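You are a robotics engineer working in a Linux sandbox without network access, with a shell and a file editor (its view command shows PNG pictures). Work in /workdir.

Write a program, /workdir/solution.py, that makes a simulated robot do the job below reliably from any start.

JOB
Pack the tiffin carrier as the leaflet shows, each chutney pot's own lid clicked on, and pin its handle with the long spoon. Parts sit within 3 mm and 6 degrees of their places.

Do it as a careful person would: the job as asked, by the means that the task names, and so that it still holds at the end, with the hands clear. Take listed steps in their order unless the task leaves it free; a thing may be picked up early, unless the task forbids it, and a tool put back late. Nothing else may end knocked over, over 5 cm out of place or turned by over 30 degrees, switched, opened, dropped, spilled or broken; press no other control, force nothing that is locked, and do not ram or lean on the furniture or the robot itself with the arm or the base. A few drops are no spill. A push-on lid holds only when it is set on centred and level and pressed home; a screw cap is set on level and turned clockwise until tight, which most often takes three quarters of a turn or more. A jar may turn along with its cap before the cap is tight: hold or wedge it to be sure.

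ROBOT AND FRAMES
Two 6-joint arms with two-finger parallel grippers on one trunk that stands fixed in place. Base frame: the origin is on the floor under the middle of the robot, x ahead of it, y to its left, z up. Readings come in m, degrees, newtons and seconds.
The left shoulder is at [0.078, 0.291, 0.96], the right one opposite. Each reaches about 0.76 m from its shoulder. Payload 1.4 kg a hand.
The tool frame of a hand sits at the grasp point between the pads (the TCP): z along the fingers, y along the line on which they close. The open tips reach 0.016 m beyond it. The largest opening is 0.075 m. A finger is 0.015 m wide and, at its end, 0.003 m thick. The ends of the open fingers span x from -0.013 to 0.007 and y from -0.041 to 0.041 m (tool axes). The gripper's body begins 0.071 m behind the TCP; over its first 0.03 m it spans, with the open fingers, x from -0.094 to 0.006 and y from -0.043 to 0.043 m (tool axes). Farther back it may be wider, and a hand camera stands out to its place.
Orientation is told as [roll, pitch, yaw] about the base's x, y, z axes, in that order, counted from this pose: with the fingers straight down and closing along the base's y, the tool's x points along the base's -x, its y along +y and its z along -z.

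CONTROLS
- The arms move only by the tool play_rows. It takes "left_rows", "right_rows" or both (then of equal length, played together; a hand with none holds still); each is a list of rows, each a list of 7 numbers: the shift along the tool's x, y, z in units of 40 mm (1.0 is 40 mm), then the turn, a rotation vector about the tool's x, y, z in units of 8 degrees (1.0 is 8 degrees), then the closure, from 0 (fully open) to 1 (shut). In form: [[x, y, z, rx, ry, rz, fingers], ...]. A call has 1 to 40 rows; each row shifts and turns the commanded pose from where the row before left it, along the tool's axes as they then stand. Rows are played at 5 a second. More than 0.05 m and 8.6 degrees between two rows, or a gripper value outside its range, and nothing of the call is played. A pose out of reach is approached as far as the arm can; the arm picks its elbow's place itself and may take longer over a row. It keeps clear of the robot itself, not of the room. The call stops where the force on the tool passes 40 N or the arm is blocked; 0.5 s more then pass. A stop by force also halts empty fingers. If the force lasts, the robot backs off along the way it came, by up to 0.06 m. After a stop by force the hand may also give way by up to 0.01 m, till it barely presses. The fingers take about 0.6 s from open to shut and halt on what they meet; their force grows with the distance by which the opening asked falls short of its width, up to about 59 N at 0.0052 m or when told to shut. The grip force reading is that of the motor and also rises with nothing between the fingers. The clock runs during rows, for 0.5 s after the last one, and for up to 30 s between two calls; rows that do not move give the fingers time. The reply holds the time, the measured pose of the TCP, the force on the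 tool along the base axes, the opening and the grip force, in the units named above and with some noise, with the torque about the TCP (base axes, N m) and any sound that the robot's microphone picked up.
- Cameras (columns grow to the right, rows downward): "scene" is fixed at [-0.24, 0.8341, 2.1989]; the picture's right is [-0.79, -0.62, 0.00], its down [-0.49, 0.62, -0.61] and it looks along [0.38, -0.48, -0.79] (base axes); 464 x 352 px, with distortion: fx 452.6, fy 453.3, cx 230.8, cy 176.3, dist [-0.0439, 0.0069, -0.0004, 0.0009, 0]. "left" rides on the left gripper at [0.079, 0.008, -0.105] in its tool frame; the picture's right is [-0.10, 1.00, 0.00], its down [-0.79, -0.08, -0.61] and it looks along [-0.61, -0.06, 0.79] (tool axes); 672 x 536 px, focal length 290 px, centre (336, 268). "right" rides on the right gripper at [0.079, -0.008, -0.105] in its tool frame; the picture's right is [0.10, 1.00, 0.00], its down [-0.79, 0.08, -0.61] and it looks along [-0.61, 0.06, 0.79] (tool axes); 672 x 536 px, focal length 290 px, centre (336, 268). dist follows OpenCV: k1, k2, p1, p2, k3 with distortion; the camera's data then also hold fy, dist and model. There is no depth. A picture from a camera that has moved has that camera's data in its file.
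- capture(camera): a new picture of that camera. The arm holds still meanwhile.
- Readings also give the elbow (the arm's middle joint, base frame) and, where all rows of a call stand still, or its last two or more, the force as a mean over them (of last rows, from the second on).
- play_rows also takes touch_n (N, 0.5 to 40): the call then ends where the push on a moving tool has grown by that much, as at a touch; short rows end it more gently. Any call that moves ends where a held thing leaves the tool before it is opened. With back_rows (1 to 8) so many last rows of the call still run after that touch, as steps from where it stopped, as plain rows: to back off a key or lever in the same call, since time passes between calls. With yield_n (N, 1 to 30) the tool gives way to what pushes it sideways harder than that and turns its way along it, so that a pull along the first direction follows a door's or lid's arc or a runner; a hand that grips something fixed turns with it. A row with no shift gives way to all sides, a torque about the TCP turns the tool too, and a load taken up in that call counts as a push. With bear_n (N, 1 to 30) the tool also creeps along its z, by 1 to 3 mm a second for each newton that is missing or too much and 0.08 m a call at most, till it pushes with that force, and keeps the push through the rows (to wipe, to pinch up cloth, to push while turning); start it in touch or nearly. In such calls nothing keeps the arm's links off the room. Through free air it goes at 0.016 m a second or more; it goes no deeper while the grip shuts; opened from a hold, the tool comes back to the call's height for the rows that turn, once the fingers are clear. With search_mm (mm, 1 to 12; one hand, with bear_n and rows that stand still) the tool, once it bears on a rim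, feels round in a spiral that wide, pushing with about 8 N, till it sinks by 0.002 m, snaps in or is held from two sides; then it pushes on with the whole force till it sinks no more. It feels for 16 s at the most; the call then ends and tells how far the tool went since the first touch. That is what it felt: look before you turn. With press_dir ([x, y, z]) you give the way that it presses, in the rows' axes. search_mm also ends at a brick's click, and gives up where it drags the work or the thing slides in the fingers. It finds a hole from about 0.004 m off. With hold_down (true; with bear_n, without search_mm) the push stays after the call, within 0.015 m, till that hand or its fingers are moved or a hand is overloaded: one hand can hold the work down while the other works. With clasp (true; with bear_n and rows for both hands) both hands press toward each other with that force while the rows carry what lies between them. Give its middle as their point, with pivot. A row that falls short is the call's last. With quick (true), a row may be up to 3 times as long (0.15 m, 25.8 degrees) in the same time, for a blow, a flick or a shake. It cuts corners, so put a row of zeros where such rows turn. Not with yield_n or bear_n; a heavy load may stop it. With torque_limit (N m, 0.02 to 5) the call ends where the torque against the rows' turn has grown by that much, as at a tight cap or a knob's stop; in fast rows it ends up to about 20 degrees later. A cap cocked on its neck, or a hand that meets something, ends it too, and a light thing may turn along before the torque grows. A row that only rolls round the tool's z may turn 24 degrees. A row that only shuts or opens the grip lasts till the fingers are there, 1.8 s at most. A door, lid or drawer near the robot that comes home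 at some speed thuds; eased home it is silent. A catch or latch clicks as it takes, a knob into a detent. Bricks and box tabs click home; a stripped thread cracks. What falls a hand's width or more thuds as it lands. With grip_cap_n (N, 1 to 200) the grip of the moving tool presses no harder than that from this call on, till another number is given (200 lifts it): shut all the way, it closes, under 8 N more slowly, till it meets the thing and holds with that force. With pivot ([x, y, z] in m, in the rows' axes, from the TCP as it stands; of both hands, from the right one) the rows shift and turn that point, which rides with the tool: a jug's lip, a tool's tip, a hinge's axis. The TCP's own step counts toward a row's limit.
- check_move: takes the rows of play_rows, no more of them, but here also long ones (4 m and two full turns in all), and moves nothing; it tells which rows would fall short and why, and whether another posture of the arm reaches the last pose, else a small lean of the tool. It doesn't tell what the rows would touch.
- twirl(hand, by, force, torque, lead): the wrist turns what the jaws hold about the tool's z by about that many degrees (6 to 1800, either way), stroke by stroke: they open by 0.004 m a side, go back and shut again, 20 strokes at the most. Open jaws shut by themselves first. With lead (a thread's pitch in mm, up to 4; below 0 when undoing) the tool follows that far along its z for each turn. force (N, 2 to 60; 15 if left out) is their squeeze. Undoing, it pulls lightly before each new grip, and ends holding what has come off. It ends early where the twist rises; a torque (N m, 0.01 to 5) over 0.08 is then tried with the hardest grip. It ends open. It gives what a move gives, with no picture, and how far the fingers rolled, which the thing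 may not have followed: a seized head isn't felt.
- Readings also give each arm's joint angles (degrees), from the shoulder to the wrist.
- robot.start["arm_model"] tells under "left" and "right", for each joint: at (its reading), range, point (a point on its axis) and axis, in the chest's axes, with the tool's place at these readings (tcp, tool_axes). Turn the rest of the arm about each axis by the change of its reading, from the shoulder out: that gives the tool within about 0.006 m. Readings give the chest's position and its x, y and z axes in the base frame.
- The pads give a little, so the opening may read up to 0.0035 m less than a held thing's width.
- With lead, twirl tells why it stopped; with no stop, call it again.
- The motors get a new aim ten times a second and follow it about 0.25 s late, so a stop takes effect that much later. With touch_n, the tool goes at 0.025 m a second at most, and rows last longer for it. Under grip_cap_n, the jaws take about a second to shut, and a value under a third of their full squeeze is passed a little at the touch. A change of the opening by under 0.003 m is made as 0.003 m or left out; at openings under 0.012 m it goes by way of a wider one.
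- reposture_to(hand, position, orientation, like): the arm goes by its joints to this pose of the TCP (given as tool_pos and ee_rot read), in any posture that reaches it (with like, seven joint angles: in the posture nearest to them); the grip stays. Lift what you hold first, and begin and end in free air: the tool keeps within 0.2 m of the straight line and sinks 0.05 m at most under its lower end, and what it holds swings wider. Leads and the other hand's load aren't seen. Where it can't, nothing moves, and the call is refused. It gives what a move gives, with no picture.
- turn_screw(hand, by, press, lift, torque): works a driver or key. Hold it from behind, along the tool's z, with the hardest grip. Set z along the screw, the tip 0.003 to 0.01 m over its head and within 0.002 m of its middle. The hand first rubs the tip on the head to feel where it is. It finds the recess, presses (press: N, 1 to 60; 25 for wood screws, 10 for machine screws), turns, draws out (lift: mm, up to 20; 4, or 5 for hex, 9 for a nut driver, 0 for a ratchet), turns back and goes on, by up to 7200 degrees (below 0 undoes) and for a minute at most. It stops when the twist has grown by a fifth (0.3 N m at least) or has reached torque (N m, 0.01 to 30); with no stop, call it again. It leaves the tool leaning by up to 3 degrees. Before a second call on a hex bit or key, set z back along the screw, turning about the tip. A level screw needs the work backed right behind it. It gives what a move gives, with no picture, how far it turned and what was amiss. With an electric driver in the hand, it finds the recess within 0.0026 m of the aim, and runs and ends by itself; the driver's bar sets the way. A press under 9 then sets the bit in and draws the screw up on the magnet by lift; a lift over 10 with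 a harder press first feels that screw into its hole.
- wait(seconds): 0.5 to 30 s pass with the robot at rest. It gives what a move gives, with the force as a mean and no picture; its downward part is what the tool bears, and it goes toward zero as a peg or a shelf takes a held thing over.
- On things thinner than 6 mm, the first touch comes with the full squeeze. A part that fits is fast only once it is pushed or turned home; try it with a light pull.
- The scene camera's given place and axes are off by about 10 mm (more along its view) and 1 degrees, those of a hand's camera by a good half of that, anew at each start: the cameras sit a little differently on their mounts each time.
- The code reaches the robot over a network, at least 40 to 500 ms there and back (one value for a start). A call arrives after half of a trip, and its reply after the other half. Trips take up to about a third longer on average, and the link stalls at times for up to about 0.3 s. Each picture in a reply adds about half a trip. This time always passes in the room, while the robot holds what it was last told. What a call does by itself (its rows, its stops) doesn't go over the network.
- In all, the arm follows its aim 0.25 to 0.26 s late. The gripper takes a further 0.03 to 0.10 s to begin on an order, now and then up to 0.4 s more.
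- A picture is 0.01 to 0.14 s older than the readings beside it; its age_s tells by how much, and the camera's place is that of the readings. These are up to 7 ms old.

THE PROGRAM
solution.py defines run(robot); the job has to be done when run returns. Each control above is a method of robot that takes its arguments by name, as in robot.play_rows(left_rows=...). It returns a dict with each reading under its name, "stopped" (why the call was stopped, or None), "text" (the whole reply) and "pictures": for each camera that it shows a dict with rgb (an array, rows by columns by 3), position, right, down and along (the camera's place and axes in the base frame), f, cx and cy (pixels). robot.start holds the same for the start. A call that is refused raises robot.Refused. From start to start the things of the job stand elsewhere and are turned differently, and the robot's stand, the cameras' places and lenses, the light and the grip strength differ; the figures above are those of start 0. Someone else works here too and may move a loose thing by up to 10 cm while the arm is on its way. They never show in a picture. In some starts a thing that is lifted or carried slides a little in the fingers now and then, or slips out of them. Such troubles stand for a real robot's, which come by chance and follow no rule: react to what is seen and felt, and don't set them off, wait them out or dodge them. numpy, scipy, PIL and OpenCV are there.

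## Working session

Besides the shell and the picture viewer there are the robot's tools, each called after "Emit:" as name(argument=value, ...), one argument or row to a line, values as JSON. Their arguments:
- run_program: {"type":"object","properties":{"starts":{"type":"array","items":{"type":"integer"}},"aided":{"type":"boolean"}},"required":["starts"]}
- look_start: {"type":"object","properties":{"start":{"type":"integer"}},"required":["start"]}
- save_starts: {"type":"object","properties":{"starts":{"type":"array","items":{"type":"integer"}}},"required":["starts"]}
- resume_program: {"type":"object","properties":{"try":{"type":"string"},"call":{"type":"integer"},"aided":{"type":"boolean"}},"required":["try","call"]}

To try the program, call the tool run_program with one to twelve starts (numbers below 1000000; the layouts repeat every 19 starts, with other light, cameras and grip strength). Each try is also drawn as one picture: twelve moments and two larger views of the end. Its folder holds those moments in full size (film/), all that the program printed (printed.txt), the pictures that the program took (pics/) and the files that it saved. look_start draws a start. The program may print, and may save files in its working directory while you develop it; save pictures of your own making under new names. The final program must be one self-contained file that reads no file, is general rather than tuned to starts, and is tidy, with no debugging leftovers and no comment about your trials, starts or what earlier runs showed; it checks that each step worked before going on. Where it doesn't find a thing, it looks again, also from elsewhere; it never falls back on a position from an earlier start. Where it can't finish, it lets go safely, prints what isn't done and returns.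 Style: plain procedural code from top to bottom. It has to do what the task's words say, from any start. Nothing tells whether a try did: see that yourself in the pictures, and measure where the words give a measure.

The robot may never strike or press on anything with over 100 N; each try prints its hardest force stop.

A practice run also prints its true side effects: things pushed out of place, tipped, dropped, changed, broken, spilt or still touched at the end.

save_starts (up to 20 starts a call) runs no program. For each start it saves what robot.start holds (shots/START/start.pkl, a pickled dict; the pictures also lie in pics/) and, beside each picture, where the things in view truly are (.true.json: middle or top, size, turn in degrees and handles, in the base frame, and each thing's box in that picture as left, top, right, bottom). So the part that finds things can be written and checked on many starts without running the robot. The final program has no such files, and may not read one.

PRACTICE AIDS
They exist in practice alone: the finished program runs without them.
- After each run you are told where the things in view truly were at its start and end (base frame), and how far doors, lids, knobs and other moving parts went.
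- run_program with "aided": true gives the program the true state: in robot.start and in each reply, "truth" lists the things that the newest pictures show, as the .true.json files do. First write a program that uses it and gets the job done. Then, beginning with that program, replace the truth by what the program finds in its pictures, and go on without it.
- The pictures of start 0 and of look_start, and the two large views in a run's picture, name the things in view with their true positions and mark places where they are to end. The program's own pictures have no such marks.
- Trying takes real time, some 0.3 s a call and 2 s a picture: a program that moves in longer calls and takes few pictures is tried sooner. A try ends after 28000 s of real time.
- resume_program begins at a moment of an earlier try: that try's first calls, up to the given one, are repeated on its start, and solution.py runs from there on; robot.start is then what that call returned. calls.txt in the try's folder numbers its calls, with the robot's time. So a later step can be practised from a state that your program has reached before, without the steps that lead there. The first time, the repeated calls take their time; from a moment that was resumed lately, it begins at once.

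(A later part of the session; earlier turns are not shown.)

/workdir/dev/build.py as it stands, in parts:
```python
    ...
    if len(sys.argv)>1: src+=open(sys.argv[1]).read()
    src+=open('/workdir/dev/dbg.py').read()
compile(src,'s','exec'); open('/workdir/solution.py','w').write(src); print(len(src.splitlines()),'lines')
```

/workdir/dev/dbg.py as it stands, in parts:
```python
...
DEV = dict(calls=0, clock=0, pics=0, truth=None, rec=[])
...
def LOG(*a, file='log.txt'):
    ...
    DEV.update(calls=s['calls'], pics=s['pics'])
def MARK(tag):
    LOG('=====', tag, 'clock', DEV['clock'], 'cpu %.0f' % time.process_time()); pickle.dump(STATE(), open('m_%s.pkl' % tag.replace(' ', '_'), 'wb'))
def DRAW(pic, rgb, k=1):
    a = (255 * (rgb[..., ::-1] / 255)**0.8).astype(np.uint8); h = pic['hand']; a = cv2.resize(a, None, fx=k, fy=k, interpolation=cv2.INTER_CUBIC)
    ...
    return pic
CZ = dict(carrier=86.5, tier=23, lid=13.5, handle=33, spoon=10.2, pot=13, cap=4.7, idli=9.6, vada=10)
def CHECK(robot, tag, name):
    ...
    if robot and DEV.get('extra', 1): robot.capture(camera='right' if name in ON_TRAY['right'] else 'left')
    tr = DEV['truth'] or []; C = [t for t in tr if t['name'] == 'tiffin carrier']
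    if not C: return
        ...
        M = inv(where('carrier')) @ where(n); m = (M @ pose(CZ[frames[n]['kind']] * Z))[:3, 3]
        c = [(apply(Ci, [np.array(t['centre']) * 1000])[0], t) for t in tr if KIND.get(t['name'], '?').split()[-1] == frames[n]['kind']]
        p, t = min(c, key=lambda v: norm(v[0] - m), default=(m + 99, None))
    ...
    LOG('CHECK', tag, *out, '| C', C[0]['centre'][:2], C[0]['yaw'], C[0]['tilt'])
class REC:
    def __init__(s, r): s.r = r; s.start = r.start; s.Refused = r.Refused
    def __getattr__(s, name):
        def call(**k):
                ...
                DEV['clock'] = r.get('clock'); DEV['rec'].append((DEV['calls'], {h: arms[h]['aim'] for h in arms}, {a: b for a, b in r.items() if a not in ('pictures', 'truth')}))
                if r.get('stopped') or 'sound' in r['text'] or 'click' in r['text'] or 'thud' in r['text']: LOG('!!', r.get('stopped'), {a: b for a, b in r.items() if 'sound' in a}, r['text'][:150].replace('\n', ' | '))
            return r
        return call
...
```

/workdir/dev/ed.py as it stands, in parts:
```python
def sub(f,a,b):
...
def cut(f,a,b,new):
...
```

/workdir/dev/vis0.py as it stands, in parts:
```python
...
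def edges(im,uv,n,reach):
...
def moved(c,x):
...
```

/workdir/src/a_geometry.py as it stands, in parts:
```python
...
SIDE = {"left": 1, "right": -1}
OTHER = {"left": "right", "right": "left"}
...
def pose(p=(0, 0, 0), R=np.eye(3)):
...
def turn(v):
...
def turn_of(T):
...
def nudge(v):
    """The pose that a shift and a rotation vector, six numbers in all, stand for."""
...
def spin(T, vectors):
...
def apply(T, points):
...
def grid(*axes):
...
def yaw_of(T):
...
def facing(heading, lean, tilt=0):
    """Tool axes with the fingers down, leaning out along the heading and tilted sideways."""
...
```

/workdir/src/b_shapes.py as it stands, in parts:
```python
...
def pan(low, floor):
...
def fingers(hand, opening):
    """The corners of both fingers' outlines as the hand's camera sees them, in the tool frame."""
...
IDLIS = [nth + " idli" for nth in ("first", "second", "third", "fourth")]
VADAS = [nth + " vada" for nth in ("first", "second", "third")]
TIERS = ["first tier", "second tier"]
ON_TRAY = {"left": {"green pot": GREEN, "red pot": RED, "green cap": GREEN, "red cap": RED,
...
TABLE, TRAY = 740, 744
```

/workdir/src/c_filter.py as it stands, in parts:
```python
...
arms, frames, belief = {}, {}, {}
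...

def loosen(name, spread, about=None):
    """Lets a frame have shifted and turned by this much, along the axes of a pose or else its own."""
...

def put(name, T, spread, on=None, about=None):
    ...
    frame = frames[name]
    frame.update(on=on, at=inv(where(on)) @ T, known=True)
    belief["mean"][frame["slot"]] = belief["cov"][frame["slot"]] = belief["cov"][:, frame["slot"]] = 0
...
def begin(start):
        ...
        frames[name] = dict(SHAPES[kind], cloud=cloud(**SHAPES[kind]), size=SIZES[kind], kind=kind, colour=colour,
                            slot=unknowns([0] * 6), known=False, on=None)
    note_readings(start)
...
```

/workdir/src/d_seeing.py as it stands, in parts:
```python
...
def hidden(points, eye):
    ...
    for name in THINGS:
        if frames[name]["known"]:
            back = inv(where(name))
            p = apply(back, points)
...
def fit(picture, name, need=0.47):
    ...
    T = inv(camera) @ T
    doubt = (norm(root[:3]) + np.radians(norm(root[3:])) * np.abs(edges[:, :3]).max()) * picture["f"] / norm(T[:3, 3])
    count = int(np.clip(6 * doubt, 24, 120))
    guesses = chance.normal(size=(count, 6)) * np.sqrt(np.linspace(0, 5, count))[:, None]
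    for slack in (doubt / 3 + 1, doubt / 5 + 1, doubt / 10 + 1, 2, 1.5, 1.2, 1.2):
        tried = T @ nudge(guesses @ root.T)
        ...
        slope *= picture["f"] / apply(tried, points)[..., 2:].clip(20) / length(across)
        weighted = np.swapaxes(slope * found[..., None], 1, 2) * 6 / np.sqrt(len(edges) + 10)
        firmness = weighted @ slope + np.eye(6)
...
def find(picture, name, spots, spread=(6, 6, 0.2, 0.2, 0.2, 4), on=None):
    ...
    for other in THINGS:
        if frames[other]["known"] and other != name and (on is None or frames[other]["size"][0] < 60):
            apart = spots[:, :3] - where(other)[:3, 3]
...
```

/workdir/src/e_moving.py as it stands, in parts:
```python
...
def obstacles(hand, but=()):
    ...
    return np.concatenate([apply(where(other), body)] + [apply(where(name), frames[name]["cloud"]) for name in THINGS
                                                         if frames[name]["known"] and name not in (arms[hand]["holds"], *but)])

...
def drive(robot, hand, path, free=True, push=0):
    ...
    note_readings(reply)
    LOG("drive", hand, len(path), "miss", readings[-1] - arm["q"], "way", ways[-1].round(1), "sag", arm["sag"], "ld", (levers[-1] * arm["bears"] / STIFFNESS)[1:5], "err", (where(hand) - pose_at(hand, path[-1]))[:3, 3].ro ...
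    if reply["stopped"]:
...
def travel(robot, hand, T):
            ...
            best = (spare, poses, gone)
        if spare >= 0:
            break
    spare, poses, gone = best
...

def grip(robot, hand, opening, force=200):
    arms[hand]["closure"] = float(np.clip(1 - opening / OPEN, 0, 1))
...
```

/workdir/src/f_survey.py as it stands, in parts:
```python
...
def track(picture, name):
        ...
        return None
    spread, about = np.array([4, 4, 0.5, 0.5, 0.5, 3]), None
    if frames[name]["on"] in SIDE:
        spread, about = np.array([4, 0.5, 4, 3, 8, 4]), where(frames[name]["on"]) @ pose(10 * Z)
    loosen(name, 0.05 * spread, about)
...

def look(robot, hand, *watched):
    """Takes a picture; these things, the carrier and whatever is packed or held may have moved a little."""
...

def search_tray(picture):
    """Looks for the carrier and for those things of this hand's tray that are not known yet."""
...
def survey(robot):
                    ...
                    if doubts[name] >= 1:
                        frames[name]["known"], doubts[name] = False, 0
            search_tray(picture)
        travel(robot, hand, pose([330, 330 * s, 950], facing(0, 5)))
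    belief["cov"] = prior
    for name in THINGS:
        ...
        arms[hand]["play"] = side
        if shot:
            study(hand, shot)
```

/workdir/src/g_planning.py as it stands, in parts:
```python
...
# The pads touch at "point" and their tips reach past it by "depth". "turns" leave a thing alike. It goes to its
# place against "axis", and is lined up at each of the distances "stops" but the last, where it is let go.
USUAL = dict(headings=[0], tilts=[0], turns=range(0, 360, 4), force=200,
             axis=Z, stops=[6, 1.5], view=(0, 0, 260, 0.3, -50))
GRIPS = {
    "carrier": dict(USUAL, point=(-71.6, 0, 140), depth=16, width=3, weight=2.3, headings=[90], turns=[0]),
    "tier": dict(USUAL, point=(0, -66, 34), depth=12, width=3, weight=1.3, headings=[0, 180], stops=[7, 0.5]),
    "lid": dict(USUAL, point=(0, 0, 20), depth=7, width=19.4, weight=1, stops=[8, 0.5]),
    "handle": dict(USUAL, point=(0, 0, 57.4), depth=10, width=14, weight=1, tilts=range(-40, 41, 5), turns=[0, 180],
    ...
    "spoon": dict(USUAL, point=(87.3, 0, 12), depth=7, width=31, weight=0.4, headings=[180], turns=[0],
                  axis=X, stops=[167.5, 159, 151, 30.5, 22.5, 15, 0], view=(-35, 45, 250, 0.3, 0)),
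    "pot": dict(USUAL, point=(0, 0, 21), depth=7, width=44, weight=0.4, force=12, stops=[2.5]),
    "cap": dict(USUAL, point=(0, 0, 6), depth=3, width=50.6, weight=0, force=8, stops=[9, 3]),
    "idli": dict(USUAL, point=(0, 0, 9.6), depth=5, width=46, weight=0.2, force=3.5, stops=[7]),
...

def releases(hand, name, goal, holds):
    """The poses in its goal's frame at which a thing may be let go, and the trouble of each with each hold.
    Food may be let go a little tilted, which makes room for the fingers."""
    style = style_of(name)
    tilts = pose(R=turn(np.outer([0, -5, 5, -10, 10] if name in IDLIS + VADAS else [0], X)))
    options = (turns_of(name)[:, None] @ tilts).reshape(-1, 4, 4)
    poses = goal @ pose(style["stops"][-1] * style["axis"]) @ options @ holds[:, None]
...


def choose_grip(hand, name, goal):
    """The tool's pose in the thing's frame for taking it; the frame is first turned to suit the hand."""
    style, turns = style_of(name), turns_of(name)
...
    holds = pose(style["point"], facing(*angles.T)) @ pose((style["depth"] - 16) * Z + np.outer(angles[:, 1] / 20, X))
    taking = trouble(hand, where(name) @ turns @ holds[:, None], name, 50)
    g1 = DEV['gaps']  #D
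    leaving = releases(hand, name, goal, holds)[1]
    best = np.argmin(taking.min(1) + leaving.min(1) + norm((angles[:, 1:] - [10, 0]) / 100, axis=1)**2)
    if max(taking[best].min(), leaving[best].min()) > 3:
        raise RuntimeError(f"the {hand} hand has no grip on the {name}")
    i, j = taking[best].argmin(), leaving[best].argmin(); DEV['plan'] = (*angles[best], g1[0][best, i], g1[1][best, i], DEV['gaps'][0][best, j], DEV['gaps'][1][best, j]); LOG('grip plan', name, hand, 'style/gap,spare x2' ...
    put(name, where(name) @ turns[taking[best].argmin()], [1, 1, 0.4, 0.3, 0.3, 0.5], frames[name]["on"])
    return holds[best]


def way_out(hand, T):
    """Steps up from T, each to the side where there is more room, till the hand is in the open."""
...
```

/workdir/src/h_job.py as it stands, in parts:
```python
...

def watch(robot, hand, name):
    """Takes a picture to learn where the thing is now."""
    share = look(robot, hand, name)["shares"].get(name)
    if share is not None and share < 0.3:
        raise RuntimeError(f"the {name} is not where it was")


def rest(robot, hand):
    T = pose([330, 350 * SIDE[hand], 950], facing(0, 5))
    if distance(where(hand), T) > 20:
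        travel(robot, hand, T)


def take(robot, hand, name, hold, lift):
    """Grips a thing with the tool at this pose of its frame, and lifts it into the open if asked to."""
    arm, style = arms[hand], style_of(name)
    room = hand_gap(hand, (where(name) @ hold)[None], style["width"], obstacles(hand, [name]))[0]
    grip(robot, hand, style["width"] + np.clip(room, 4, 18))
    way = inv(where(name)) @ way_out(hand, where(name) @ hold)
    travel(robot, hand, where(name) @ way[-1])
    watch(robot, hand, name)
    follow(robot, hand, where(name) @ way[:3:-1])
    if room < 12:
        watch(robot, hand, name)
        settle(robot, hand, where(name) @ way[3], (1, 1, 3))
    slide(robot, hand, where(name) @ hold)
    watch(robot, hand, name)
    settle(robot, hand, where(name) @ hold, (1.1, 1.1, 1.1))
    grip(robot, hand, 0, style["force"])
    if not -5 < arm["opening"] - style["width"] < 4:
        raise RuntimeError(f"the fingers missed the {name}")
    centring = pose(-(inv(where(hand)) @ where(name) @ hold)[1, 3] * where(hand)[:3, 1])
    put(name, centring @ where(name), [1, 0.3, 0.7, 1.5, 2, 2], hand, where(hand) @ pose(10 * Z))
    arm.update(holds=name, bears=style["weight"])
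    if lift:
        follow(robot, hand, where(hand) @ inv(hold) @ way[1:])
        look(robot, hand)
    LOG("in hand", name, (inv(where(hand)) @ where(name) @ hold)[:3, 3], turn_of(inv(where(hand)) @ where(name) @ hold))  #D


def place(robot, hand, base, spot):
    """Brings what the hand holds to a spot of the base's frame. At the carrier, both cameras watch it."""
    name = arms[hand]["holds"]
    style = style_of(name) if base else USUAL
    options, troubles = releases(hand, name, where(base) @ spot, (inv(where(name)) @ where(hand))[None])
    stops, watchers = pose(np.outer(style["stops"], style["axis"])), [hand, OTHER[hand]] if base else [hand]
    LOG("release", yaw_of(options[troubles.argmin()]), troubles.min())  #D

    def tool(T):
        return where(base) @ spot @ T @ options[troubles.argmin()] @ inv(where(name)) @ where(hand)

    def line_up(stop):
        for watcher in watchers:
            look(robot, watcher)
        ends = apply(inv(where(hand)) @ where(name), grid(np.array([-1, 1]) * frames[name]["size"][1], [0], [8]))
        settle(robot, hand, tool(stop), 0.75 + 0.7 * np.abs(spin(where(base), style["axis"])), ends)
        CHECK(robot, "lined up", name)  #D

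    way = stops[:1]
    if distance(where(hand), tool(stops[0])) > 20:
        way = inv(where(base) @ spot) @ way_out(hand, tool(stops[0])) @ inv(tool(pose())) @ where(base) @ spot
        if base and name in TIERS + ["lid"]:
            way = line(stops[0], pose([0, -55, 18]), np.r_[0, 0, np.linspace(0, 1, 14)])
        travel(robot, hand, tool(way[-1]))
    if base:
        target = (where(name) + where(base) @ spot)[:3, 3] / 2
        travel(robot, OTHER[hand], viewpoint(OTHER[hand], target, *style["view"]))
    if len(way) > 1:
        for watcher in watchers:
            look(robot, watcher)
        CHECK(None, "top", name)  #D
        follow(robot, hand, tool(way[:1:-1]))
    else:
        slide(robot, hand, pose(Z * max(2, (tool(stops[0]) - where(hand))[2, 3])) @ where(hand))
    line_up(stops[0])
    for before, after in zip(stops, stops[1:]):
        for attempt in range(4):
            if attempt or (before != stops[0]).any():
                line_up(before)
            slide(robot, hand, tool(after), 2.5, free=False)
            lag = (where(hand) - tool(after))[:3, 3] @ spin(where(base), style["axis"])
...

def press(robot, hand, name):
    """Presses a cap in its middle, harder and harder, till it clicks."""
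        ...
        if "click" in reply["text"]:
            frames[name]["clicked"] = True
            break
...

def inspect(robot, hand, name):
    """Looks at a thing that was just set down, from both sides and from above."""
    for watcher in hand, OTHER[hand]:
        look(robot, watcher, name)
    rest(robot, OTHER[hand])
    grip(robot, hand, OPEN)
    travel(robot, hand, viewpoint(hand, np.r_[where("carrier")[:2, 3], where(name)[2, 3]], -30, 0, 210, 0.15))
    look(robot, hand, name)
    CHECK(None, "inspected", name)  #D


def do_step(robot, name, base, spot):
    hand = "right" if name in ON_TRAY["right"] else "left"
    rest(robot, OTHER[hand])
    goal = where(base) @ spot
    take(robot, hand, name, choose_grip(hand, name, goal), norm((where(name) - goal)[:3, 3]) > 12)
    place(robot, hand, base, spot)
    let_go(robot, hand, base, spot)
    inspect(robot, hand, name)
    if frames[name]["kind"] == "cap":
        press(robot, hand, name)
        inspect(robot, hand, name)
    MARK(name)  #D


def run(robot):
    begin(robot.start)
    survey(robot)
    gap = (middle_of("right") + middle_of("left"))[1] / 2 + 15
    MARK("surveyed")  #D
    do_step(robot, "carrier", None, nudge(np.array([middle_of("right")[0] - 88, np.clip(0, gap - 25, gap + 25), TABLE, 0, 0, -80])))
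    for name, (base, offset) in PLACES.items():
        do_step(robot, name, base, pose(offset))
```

View /workdir/v/a.png

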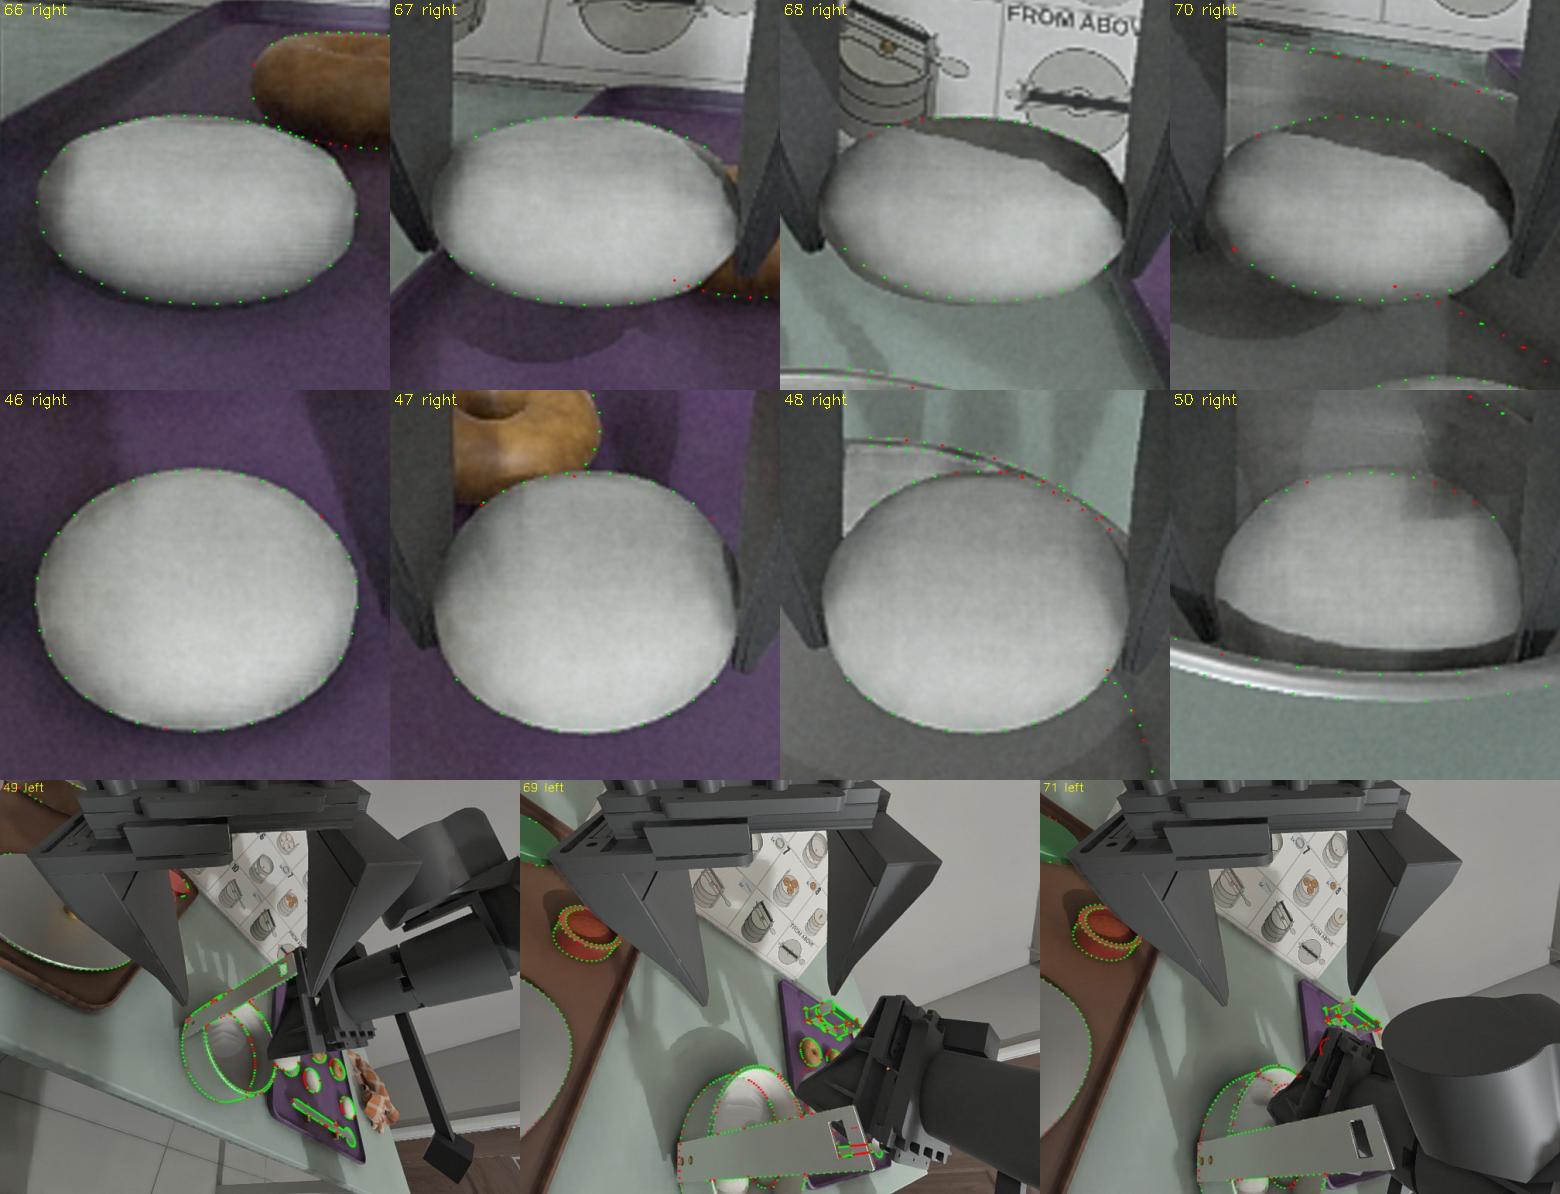

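```bash
cd /workdir/dev; cat > /tmp/p2.py <<'E'
import sys; sys.path.insert(0,'/workdir/dev')
from ed import *
f='c_filter.py'
sub(f,'known=False, on=None)','known=False, lost=True, on=None)')
sub(f,'known=True)','known=True, lost=False)')
sub(f,'def loosen(','''def rides_on(name, bases):
    """Whether a thing is one of the bases or moves with one."""
    return name in THINGS and (name in bases or frames[name]["on"] in bases or rides_on(frames[name]["on"], bases))


def loosen(''')
f='d_seeing.py'
sub(f,'''    doubt = (norm(root[:3]) + np.radians(norm(root[3:])) * np.abs(edges[:, :3]).max()) * picture["f"] / norm(T[:3, 3])
''','''    zoom = picture["f"] / np.median(norm(apply(T, edges[:, :3]), axis=1))
    doubt, blur = (norm(root[:3]) + np.radians(norm(root[3:])) * np.abs(edges[:, :3]).max()) * zoom, np.hypot(1, 0.7 * zoom)
''')
sub(f,'for slack in (doubt / 3 + 1, doubt / 5 + 1, doubt / 10 + 1, 2, 1.5, 1.2, 1.2):','for slack in blur + np.array([doubt / 3, doubt / 5, doubt / 10, 0.7, 0.3, 0, 0]):')
sub(f,'* 6 / np.sqrt(len(edges) + 10)','* 8 / blur**2 / np.sqrt(len(edges) + 10)')
sub(f,'if frames[other]["known"] and other != name and (on','if not frames[other]["lost"] and not rides_on(other, [name]) and (on')
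f='e_moving.py'
sub(f,'name not in (arms[hand]["holds"], *but)','not rides_on(name, [hand, *but])')
sub(f,'''        if spare >= 0:
            break''','''        if best[0] >= -attempt / 15:
            break''')
sub(f,'''    LOG("drive"''','''    LOG("drive"''')
f='f_survey.py'
sub(f,'np.array([4, 4, 0.5, 0.5, 0.5, 3]), None','np.array([3, 3, 0.3, 0.3, 0.3, 2]), None')
sub(f,'np.array([4, 0.5, 4, 3, 8, 4])','np.array([3, 0.5, 3, 2, 8, 3])')
sub(f,'''frames[name]["known"], doubts[name] = False, 0''','''frames[name].update(known=False, lost=True)
                        doubts[name] = 0''')
cut(f,'def look(','def search_tray','''def find_again(picture, name, span):
    """Searches round a lost thing's last place: on the trays and the table, then in the carrier's top pan."""
    last, steps = where(name), np.arange(-span, span + 1, 5.0)
    yaws = yaw_of(last) + (np.arange(-30, 31, 6) if name in ("carrier", "handle", "spoon") else np.zeros(1))
    if find(picture, name, grid(last[0, 3] + steps, last[1, 3] + steps, [TABLE + 2], [0], [0], yaws), (5, 5, 2.5, 1, 1, 4)):
        return True
    floor = max((where(pan)[:3, 3] for pan in ["carrier", *TIERS] if rides_on(pan, ["carrier"])), key=lambda p: p[2]) + 4 * Z
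    steps = np.arange(-40, 41, 4)
    return frames[name]["size"][0] < 30 and len(yaws) == 1 and find(
        picture, name, grid(floor[0] + steps, floor[1] + steps, floor[2:], [0], [0], yaws), (4, 4, 1, 1, 1, 4), "carrier")


def look(robot, hand, name=None, span=110):
    """Takes a picture in which the named thing, the carrier and whatever is packed or held may have moved a little.
    Things that are gone from their places are searched for; returns whether none was."""
    watched = [other for other in THINGS if other in (name, "carrier") or frames[other]["on"]]
    picture, calm = study(hand, robot.capture(camera=hand)["pictures"][hand], watched), True
    for other, share in picture["shares"].items():
        frame = frames[other]
        if share is not None and share > 0.47:
            frame["lost"] = False
        elif share is not None and share < 0.25 and not rides_on(other, SIDE) and (calm or frame["on"] is None):
            frame["lost"] |= len(in_sight(picture, other)) > min(0.5 * len(frame["edges"]), 100)
        if frame["lost"]:
            calm &= not find_again(picture, other, span) and other not in (name, "carrier")
            LOG("  LOST", other, "still" if frame["lost"] else "found", where(other)[:3, 3], max([d[1] for d in DEBUG] + [0])); DEBUG.clear()  #D
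    return calm


def seek(robot, hand, name):
    """Looks for a lost thing from high up and from many sides, first near its last place and then all round."""
    last = np.r_[where(name)[:2, 3], TRAY + 30]
    views = [(hand, last, heading, 110) for heading in (0, -45, 30)]
    views += [(side, np.array([x, y * SIDE[side], TRAY + 30]), 0, 350) for side in (hand, OTHER[hand]) for x in (400, 600) for y in (60, 350)]
    for side, target, heading, span in views:
        found = not frames[name]["lost"]
        rest(robot, OTHER[side])
        grip(robot, side, OPEN)
        travel(robot, side, viewpoint(side, where(name)[:3, 3] if found else target, heading, 10, 320))
        look(robot, side, name, span)
        if found and not frames[name]["lost"]:
            return
    raise RuntimeError(f"the {name} cannot be found")


''')
sub(f,'        travel(robot, hand, pose([330, 330 * s, 950], facing(0, 5)))\n','        rest(robot, hand)\n')
sub(f,'''        if shot:
            study(hand, shot)
''','''        if shot:
            study(hand, shot)
    for name in THINGS:
        if not frames[name]["known"]:
            middle = np.mean([middle_of(hand) for hand in SIDE if name not in ON_TRAY[OTHER[hand]]], 0)
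            put(name, nudge(np.r_[middle, 0, 0, -90]), [1] * 6)
            frames[name]["lost"] = True
''')
sub('e_moving.py','def grip(','''def rest(robot, hand):
    T = pose([330, 350 * SIDE[hand], 950], facing(0, 5))
    if distance(where(hand), T) > 20:
        travel(robot, hand, T)


def grip(''')
sub('d_seeing.py','''        if frames[name]["known"]:
            back =''','''        if not frames[name]["lost"]:
            back =''')
f='g_planning.py'
cut(f,'def releases','def way_out','''def releases(hand, name, goal, holds):
    """The poses in its goal's frame at which a thing may be let go, and the trouble of each with each hold.
    Food may be let go tilted a little to the side, which makes room for the fingers."""
    tilts = np.outer([0, -5, 5, -10, 10] if name in IDLIS + VADAS else [0], np.cross(holds[0, :3, 1], Z))
    options = (turns_of(name)[:, None] @ pose(R=turn(tilts))).reshape(-1, 4, 4)
    poses = goal @ pose(style_of(name)["stops"][-1] * Z) @ options @ holds[:, None]
    return options, trouble(hand, poses, name, 30 if name in ("handle", "spoon") else 80) + 8 * (1 - options[:, 2, 2])


def choose_grip(hand, name, goal):
    """The tool's pose in the thing's frame that is best for taking it and for letting it go at its goal."""
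    style, turns = style_of(name), turns_of(name)
    angles = grid(style["headings"], range(-10, 41, 5), style["tilts"])
    holds = pose(style["point"], facing(*angles.T)) @ pose((style["depth"] - 16) * Z + np.outer(angles[:, 1] / 20, X))
    taking = trouble(hand, where(name) @ turns @ holds[:, None], name, 50)
    g1 = DEV['gaps']  #D
    leaving = releases(hand, name, goal, holds)[1]
    best = np.argmin(taking.min(1) + leaving.min(1) + norm((angles[:, 1:] - [10, 0]) / 100, axis=1)**2)
    if max(taking[best].min(), leaving[best].min()) > 3:
        raise RuntimeError(f"the {hand} hand has no grip on the {name}")
    i, j = taking[best].argmin(), leaving[best].argmin(); DEV['plan'] = (*angles[best], g1[0][best, i], g1[1][best, i], DEV['gaps'][0][best, j], DEV['gaps'][1][best, j]); LOG('grip plan', name, hand, 'style/gap,spare x2', np.round(DEV['plan'], 1))  #D
    return turns[taking[best].argmin()] @ holds[best]


''')
sub(f,'''             axis=Z, stops=[6, 1.5], view=(0, 0, 260, 0.3, -50))''','''             axis=Z, stops=[6, 1.5], view=None)
ASIDE, IN_FRONT = (-10, 10, 270, 0.3, -50), (-35, 45, 250, 0.3, 0)''')
sub(f,'stops=[7, 0.5])','stops=[7, 0.5], view=ASIDE)')
sub(f,'stops=[8, 0.5])','stops=[8, 0.5], view=ASIDE)')
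sub(f,'12, 1])','12, 1], view=ASIDE)')
sub(f,'view=(-35, 45, 250, 0.3, 0)),','view=IN_FRONT),')
sub(f,'''    "cap": dict(''','''    "closed pot": dict(USUAL, point=(0, 0, 26), depth=5, width=50.6, weight=0.4, force=8, stops=[2.5]),
    "cap": dict(''')
sub(f,'but the last, where it is let go.','but the last, where it is let go.\n# "view" tells from where the other hand watches that.')
f='h_job.py'
cut(f,'def watch','def take','''def watch(robot, hand, name):
    """Takes a picture to learn where the thing is now, and gives the move up if anything has been moved."""
    if not look(robot, hand, name):
        raise RuntimeError(f"something was moved during the work on the {name}")


def note_grip(hand, name, hold):
    """From now on the thing, centred by the fingers, moves with the hand."""
    if frames[name]["on"] is None:
        frames[name]["home"] = where(name)
    centring = pose(-(inv(where(hand)) @ where(name) @ hold)[1, 3] * where(hand)[:3, 1])
    put(name, centring @ where(name), [1, 0.3, 0.7, 1.5, 2, 2], hand, where(hand) @ pose(10 * Z))
    arms[hand].update(holds=name, bears=style_of(name)["weight"])


def note_release(hand, base, spot):
    """The thing has come down level from where it was let go, and from now on moves with the base."""
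    name = arms[hand]["holds"]
    off = inv(where(base) @ spot) @ where(name)
    spread = [1.5, 1.5, 1.5, 1, 1, 1] if base and len(style_of(name)["stops"]) > 1 else [2, 2, 0.3, 0.3, 0.3, 2]
    put(name, where(base) @ spot @ nudge(np.r_[off[:2, 3], 0, 0, 0, yaw_of(off)]), spread, base)
    arms[hand].update(holds=None, bears=0)


def stops_ahead(name):
    """If a thing is already on the line that leads to its place: the stops that it has yet to be lined up at."""
    if name not in PLACES:
        return []
    (base, offset), style = PLACES[name], style_of(name)
    off = (inv(where(base)) @ where(name))[:3, 3] - offset
    along = off @ style["axis"]
    if norm(off - along * style["axis"]) > 12 or not -15 < along < style["stops"][0] + 10:
        return []
    return style["stops"][max(0, sum(stop > along + 2 for stop in style["stops"]) - 1):]


''')
sub(f,'def take(robot, hand, name, hold, lift):','def take(robot, hand, name, hold):')
sub(f,'into the open if asked to.','into the open unless it is nearly in place.')
sub(f,'''    grip(robot, hand, style["width"] + np.clip(room, 4, 18))
''','''    opening = style["width"] + np.clip(room, 4, 18)
    grip(robot, hand, opening)
''')
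cut(f,'    if not -5 < arm','    LOG("in hand"','''    if not gripping(hand, name):
        grip(robot, hand, opening)
        frames[name]["lost"] = True
        raise RuntimeError(f"the fingers missed the {name}")
    note_grip(hand, name, hold)
    if not stops_ahead(name):
        follow(robot, hand, where(hand) @ inv(hold) @ way[1:])
        look(robot, hand)
''')
sub(f,'    arm, style = arms[hand], style_of(name)\n','    style = style_of(name)\n')
sub(f,'def note_grip','''def gripping(hand, name):
    width = style_of(name)["width"]
    return max(0.8, 0.8 * width - 2) < arms[hand]["opening"] < width + 4


def note_grip''')
cut(f,'def place(','def press','''def place(robot, hand, base, spot):
    """Brings what the hand holds to a spot of the base's frame, lining it up by sight before each narrow passage."""
    name = arms[hand]["holds"]
    style, near = (style_of(name), stops_ahead(name)) if base else (USUAL, [])
    stops, watchers = pose(np.outer(near or style["stops"], style["axis"])), [hand, OTHER[hand]] if style["view"] else [hand]
    options, troubles = releases(hand, name, where(base) @ spot, (inv(where(name)) @ where(hand))[None])
    if near:
        troubles += norm(turn_of(inv(where(name)) @ where(base) @ spot @ options) / 15, axis=1)**2
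    LOG("release", name, turn_of(options[troubles.argmin()]).round(), "%.2f" % troubles.min(), near)  #D

    def tool(T):
        return where(base) @ spot @ T @ options[troubles.argmin()] @ inv(where(name)) @ where(hand)

    def line_up(stop):
        for watcher in watchers:
            watch(robot, watcher, name)
        ends = apply(inv(where(hand)) @ where(name), grid(np.array([-1, 1]) * frames[name]["size"][1], [0], [8]))
        settle(robot, hand, tool(stop), 0.75 + 0.7 * np.abs(spin(where(base), style["axis"])), ends)
        CHECK(robot, "lined up", name)  #D

    if not near:
        if base and name in TIERS + ["lid"]:
            way = line(stops[0], pose([0, -55, 18]), np.r_[0, 0, np.linspace(0, 1, 14)])
        else:
            way = inv(where(base) @ spot) @ way_out(hand, tool(stops[0])) @ inv(tool(pose())) @ where(base) @ spot
        travel(robot, hand, tool(way[-1]))
    if style["view"]:
        travel(robot, OTHER[hand], viewpoint(OTHER[hand], (where(name) + where(base) @ spot)[:3, 3] / 2, *style["view"]))
    if near:
        slide(robot, hand, pose(Z * max(0, (tool(stops[0]) - where(hand))[2, 3])) @ where(hand), 2.5, free=False)
        slide(robot, hand, tool(stops[0]), 2.5)
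    else:
        for watcher in watchers:
            watch(robot, watcher, name)
        CHECK(None, "top", name)  #D
        follow(robot, hand, tool(way[:1:-1]))
    line_up(stops[0])
    for k in range(1, len(stops)):
        for attempt in range(4):
            if attempt or k > 1:
                line_up(stops[k - 1])
            slide(robot, hand, tool(stops[k]), 2.5, free=False)
            lag = (where(hand) - tool(stops[k]))[:3, 3] @ spin(where(base), style["axis"])
            LOG("lag %.1f" % lag, stops[k][:3, 3], (where(hand) - tool(stops[k]))[:3, 3])  #D
            if lag < 2.5:
                break
            slide(robot, hand, tool(stops[k - 1]), 2.5, free=False)
        else:
            raise RuntimeError(f"the {name} does not go in")


def let_go(robot, hand, base, spot):
    """Opens the fingers as far as there is room and draws the hand up into the open."""
    name = arms[hand]["holds"]  #D
    width = style_of(arms[hand]["holds"])["width"]
    room = hand_gap(hand, where(hand)[None], width, obstacles(hand))[0]
    grip(robot, hand, width + np.clip(room, 3, 14))
    note_release(hand, base, spot)
    CHECK(robot, "opened", name)  #D
    follow(robot, hand, way_out(hand, where(hand))[1:])


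''')
sub(f,'frames[name]["clicked"] = True','frames[PLACES[name][0]]["kind"] = "closed pot"')
cut(f,'def inspect',None,'''def inspect(robot, hand, name):
    """Looks at a thing that was just packed: from where the hands are, and at a small one from above too."""
    look(robot, hand, name)
    if style_of(name)["view"]:
        look(robot, OTHER[hand], name)
    else:
        for heading in (-50, 0):
            travel(robot, hand, viewpoint(hand, np.r_[where("carrier")[:2, 3], where(name)[2, 3]], heading, 0, 240, 0.15))
            look(robot, hand, name)
    CHECK(None, "inspected", name)  #D


# ---------------------------------------------------------------- the job


def free_hand(robot, hand):
    """Clears up after a mishap: notes what has slipped out, backs into the open and puts down what is still held."""
    name = arms[hand]["holds"]
    if name:
        grip(robot, hand, 0, style_of(name)["force"])
    if name and not gripping(hand, name):
        put(name, nudge(np.r_[where(name)[:2, 3], TRAY, 0, 0, yaw_of(where(name))]), [1] * 6)
        frames[name]["lost"], name = True, None
        arms[hand].update(holds=None, bears=0)
    if name and stops_ahead(name):
        (base, offset), style = PLACES[name], style_of(name)
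        axis, first = spin(where(base), style["axis"]), where(base) @ pose(offset + style["stops"][0] * style["axis"])
        slide(robot, hand, pose(axis * ((first - where(name))[:3, 3] @ axis)) @ where(hand), 2.5, free=False)
    if clearance(hand, where(hand)[None], obstacles(hand))[0] < 10:
        follow(robot, hand, way_out(hand, where(hand))[1:])
    if name:
        rest(robot, OTHER[hand])
        place(robot, hand, None, frames[name]["home"])
        let_go(robot, hand, None, frames[name]["home"])


def do_step(robot, name, base, spot):
    hand = "right" if name in ON_TRAY["right"] else "left"
    for side in SIDE:
        free_hand(robot, side)
    for thing in "carrier", base, name:
        if thing and frames[thing]["lost"]:
            return seek(robot, hand, thing)
    rest(robot, OTHER[hand])
    take(robot, hand, name, choose_grip(hand, name, where(base) @ spot))
    place(robot, hand, base, spot)
    let_go(robot, hand, base, spot)
    if frames[name]["kind"] == "cap":
        watch(robot, hand, name)
        press(robot, hand, name)
    if base:
        inspect(robot, hand, name)
    else:
        look(robot, hand)
    MARK(name)  #D


def in_place(name, base, spot, slack):
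    """Whether a thing was last seen at its spot; a cap also has to have clicked."""
    frame, off = frames[name], inv(where(base) @ spot) @ where(name)
    if frame["lost"] or frame["on"] != base:
        return False
    if name == "carrier":
        return norm(off[:3, 3]) < 30 and abs(yaw_of(off)) < 10
    if frame["kind"] == "cap":
        return frames[base]["kind"] == "closed pot"
    if frame["kind"] == "pot" and any(frames[other]["on"] == name for other in THINGS):
        return True
    return norm(off[:3, 3]) < slack


def steps_left(steps, tries):
    """The things that are not in place, leaving out what has been checked and then covered."""
    names = list(steps)
    covered = max([0] + [k for k, name in enumerate(names) if style_of(name)["view"] and frames[name]["on"] == "carrier"])
    return [name for name in names[covered:] if not in_place(name, *steps[name], min(3, 1.7 + 0.2 * tries[name]))]


def pack(robot, steps):
    """Does the first step that is left, again and again, till none is or one keeps failing."""
    tries = dict.fromkeys(steps, 0)
    while (left := steps_left(steps, tries)) and tries[left[0]] < MOST_TRIES:
        tries[left[0]] += 1
        LOG("STEP", left[0], tries[left[0]])  #D
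        try:
            do_step(robot, left[0], *steps[left[0]])
        except (RuntimeError, robot.Refused) as mishap:
            print("Mishap:", mishap)
            LOG("MISHAP", mishap)  #D
    return left


def run(robot):
    begin(robot.start)
    survey(robot)
    gap = (middle_of("right") + middle_of("left"))[1] / 2 + 15
    handy = nudge(np.array([middle_of("right")[0] - 88, np.clip(0, gap - 25, gap + 25), TABLE, 0, 0, -80]))
    frames["carrier"]["handy"] = handy; MARK("surveyed")  #D
    left = pack(robot, {"carrier": (None, handy), **{name: (base, pose(offset)) for name, (base, offset) in PLACES.items()}})
    for hand in SIDE:
        try:
            free_hand(robot, hand)
            rest(robot, hand)
        except (RuntimeError, robot.Refused) as mishap:
            print("Mishap:", mishap)
    print("Not in place: " + ", ".join(left) if left else "The carrier is packed and pinned.")
''')
sub(f,'# ---------------------------------------------------------------- the job\n','# ---------------------------------------------------------------- the job\n\nMOST_TRIES = 10\nMOST_TRIES = 4  #D\n')
d='/workdir/dev/dbg.py'
sub(d,'class REC:','''EVENTS = []
def WRAP(fn):
    f = globals()[fn]
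    def g(*a):
        EVENTS.append((fn, a, {h: arms[h].get('opening') for h in arms})); return f(*a)
    globals()[fn] = g
for fn in ('note_joints', 'note_grip', 'note_release'): WRAP(fn)
_look = look
def look(robot, *a):
    EVENTS.append(('look', a, DEV['pics'] + 1)); return _look(robot, *a)
class REC:''')
sub(d,"def MARK(tag):\n","def MARK(tag):\n    EVENTS.append(('mark', tag, None)); pickle.dump(EVENTS, open('events.pkl', 'wb'))\n")
sub(d,"    tr = DEV['truth'] or []; C =","    EVENTS.append(('check', (tag, name), DEV['truth']))\n    tr = DEV['truth'] or []; C =")
sub(d,"CZ = dict(","CZ = dict({'closed pot': 13}, ")
sub(d,"== frames[n]['kind']]","== n.split()[-1]]")
sub(d,"r['text'][:150].replace('\\n', ' | '))","[l for l in r['text'].split('\\n') if not l.startswith(('left_', 'right_', 'chest', 'clock'))])")
E
python3 /tmp/p2.py; python3 t4.py | tail -2; python3 build.py
```

```text
grip plan carrier left style/gap,spare x2 [90.  35.   0.  50.  15.4 50.  41.5]
way 8 [ 0.  0. 35.] 0.0 [-8 -3  2  7 12 17 22 27]
1312 linesTraceback (most recent call last):
  File "/workdir/dev/t4.py", line 18, in <module>
    VERB[0]=True; t=time.time(); seq(0,ways=True); print(time.time()-t); VERB[0]=False
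                                 ~~~^^^^^^^^^^^^^
  File "/workdir/dev/t4.py", line 12, in seq
    V=viewpoint(OTHER[h],(where(n)+G)[:3,3]/2,*st['view']); print('   reach',reach(h,w).min().round(1),'observer cam',(V@pose([79,0,-105])-G)[:3,3].round(),joints(OTHER[h],V).round())
TypeError: Value after * must be an iterable, not NoneType
```

Emit:
run_program(
  starts=[0,15,18],
  aided=true,
)

```text
start 0: the program ran to its end; ended at 439 s after 270 calls; force stops 0; side effects: none; picture: runs/015_start0/film.png
truly, at the start (base frame, m): tiffin carrier middle [0.554, 0.008, 0.826], turned -104.0 degrees; idli middle [0.449, -0.188, 0.753], turned -88.0 degrees; idli middle [0.452, -0.264, 0.753], turned -88.0 degrees; idli middle [0.455, -0.34, 0.753], turned -88.0 degrees; idli middle [0.458, -0.416, 0.753], turned -88.0 degrees; steel tier middle [0.426, 0.367, 0.767], turned -88.0 degrees; steel tier middle [0.592, 0.372, 0.767], turned -88.0 degrees; mint chutney pot middle [0.553, 0.253, 0.757], turned -88.0 degrees; tomato chutney pot middle [0.555, 0.177, 0.757], turned -88.0 degrees; vada middle [0.535, -0.204, 0.754], turned -88.0 degrees; vada middle [0.539, -0.299, 0.754], turned -88.0 degrees; vada middle [0.543, -0.394, 0.754], turned -88.0 degrees; tiffin lid middle [0.43, 0.211, 0.757], turned -88.0 degrees; carrying handle middle [0.631, -0.295, 0.777], turned -88.0 degrees; long tiffin spoon middle [0.387, -0.304, 0.754], turned -88.0 degrees; green pot lid middle [0.633, 0.255, 0.749], turned -88.0 degrees
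truly, at the end (base frame, m): tiffin carrier middle [0.401, -0.004, 0.826], turned -79.0 degrees; idli middle [0.421, 0.028, 0.753], turned -51.0 degrees; idli middle [0.432, -0.024, 0.753], turned -120.0 degrees; idli middle [0.37, 0.017, 0.753], turned -143.0 degrees; idli middle [0.38, -0.035, 0.753], turned -56.0 degrees; steel tier middle [0.426, 0.367, 0.767], turned -88.0 degrees; steel tier middle [0.595, 0.373, 0.767], turned -131.0 degrees; mint chutney pot middle [0.553, 0.253, 0.757], turned -88.0 degrees; tomato chutney pot middle [0.555, 0.177, 0.757], turned -88.0 degrees; vada middle [0.535, -0.204, 0.754], turned -88.0 degrees; vada middle [0.539, -0.299, 0.754], turned -88.0 degrees; vada middle [0.544, -0.394, 0.754], turned -88.0 degrees; tiffin lid middle [0.43, 0.211, 0.757], turned -88.0 degrees; carrying handle middle [0.631, -0.295, 0.777], turned -88.0 degrees; long tiffin spoon middle [0.387, -0.304, 0.754], turned -88.0 degrees; green pot lid middle [0.633, 0.255, 0.749], turned -88.0 degrees
Mishap: the left hand has no free way
Mishap: the left hand has no free way
Mishap: the left hand has no free way
Mishap: the left hand has no free way
Not in place: first tier, red pot, green pot, red cap, green cap, second tier, first vada, second vada, third vada, lid, handle, spoon
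real 447 cpu 50 pics 101

start 15: the program ran to its end; ended at 631 s after 393 calls; force stops 0; side effects: tc base is still touched; picture: runs/015_start15/film.png
truly, at the start (base frame, m): tiffin carrier middle [0.518, -0.098, 0.826], turned -85.0 degrees; idli middle [0.401, -0.246, 0.753], turned -91.0 degrees; idli middle [0.401, -0.322, 0.753], turned -91.0 degrees; idli middle [0.4, -0.398, 0.753], turned -91.0 degrees; idli middle [0.399, -0.474, 0.753], turned -91.0 degrees; steel tier middle [0.385, 0.253, 0.767], turned -93.0 degrees; steel tier middle [0.551, 0.245, 0.767], turned -93.0 degrees; mint chutney pot middle [0.503, 0.129, 0.757], turned -93.0 degrees; tomato chutney pot middle [0.5, 0.053, 0.757], turned -93.0 degrees; vada middle [0.487, -0.266, 0.754], turned -91.0 degrees; vada middle [0.486, -0.361, 0.754], turned -91.0 degrees; vada middle [0.485, -0.456, 0.754], turned -91.0 degrees; tiffin lid middle [0.378, 0.097, 0.757], turned -93.0 degrees; carrying handle middle [0.578, -0.361, 0.777], turned -91.0 degrees; long tiffin spoon middle [0.333, -0.358, 0.754], turned -91.0 degrees; green pot lid middle [0.583, 0.126, 0.749], turned -93.0 degrees
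truly, at the end (base frame, m): tiffin carrier middle [0.525, -0.105, 0.828], turned -85.0 degrees; idli middle [0.401, -0.246, 0.753], turned -91.0 degrees; idli middle [0.401, -0.322, 0.753], turned -91.0 degrees; idli middle [0.4, -0.398, 0.753], turned -91.0 degrees; idli middle [0.399, -0.474, 0.753], turned -91.0 degrees; steel tier middle [0.385, 0.253, 0.767], turned -93.0 degrees; steel tier middle [0.551, 0.245, 0.767], turned -93.0 degrees; mint chutney pot middle [0.503, 0.129, 0.757], turned -93.0 degrees; tomato chutney pot middle [0.5, 0.053, 0.757], turned -93.0 degrees; vada middle [0.487, -0.266, 0.754], turned -91.0 degrees; vada middle [0.486, -0.361, 0.754], turned -91.0 degrees; vada middle [0.485, -0.456, 0.754], turned -91.0 degrees; tiffin lid middle [0.378, 0.097, 0.757], turned -93.0 degrees; carrying handle middle [0.578, -0.361, 0.777], turned -91.0 degrees; long tiffin spoon middle [0.333, -0.358, 0.754], turned -91.0 degrees; green pot lid middle [0.583, 0.126, 0.749], turned -93.0 degrees
Mishap: the carrier does not go in
Mishap: the carrier does not go in
Mishap: the carrier does not go in
Mishap: the carrier does not go in
Mishap: the carrier does not go in
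Not in place: carrier, first idli, second idli, third idli, fourth idli, first tier, red pot, green pot, red cap, green cap, second tier, first vada, second vada, third vada, lid, handle, spoon
real 748 cpu 29 pics 64

start 18: the program ran to its end; ended at 582 s after 309 calls; force stops 0; side effects: none; picture: runs/015_start18/film.png
truly, at the start (base frame, m): tiffin carrier middle [0.524, 0.098, 0.826], turned -115.0 degrees; idli middle [0.452, -0.066, 0.753], turned -90.0 degrees; idli middle [0.452, -0.142, 0.753], turned -90.0 degrees; idli middle [0.452, -0.218, 0.753], turned -90.0 degrees; idli middle [0.452, -0.294, 0.753], turned -90.0 degrees; steel tier middle [0.438, 0.467, 0.767], turned -89.0 degrees; steel tier middle [0.604, 0.468, 0.767], turned -89.0 degrees; mint chutney pot middle [0.563, 0.35, 0.757], turned -89.0 degrees; tomato chutney pot middle [0.564, 0.274, 0.757], turned -89.0 degrees; vada middle [0.538, -0.085, 0.754], turned -90.0 degrees; vada middle [0.538, -0.18, 0.754], turned -90.0 degrees; vada middle [0.538, -0.275, 0.754], turned -90.0 degrees; tiffin lid middle [0.439, 0.311, 0.757], turned -89.0 degrees; carrying handle middle [0.63, -0.18, 0.777], turned -90.0 degrees; long tiffin spoon middle [0.385, -0.179, 0.754], turned -90.0 degrees; green pot lid middle [0.643, 0.35, 0.749], turned -89.0 degrees
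truly, at the end (base frame, m): tiffin carrier middle [0.401, 0.076, 0.826], turned -79.0 degrees; idli middle [0.431, 0.055, 0.753], turned -107.0 degrees; idli middle [0.38, 0.045, 0.753], turned -58.0 degrees; idli middle [0.371, 0.097, 0.753], turned 54.0 degrees; idli middle [0.422, 0.106, 0.753], turned -38.0 degrees; steel tier middle [0.438, 0.464, 0.767], turned -70.0 degrees; steel tier middle [0.604, 0.468, 0.767], turned -89.0 degrees; mint chutney pot middle [0.563, 0.35, 0.757], turned -89.0 degrees; tomato chutney pot middle [0.564, 0.274, 0.757], turned -89.0 degrees; vada middle [0.538, -0.085, 0.754], turned -90.0 degrees; vada middle [0.538, -0.18, 0.754], turned -90.0 degrees; vada middle [0.538, -0.275, 0.754], turned -90.0 degrees; tiffin lid middle [0.439, 0.311, 0.757], turned -89.0 degrees; carrying handle middle [0.63, -0.18, 0.777], turned -90.0 degrees; long tiffin spoon middle [0.385, -0.179, 0.754], turned -90.0 degrees; green pot lid middle [0.643, 0.35, 0.749], turned -89.0 degrees
Mishap: the left hand has no free way
Mishap: the left hand has no free way
Mishap: the left hand has no free way
Mishap: the left hand has no free way
Not in place: first tier, red pot, green pot, red cap, green cap, second tier, first vada, second vada, third vada, lid, handle, spoon
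real 592 cpu 51 pics 108
```

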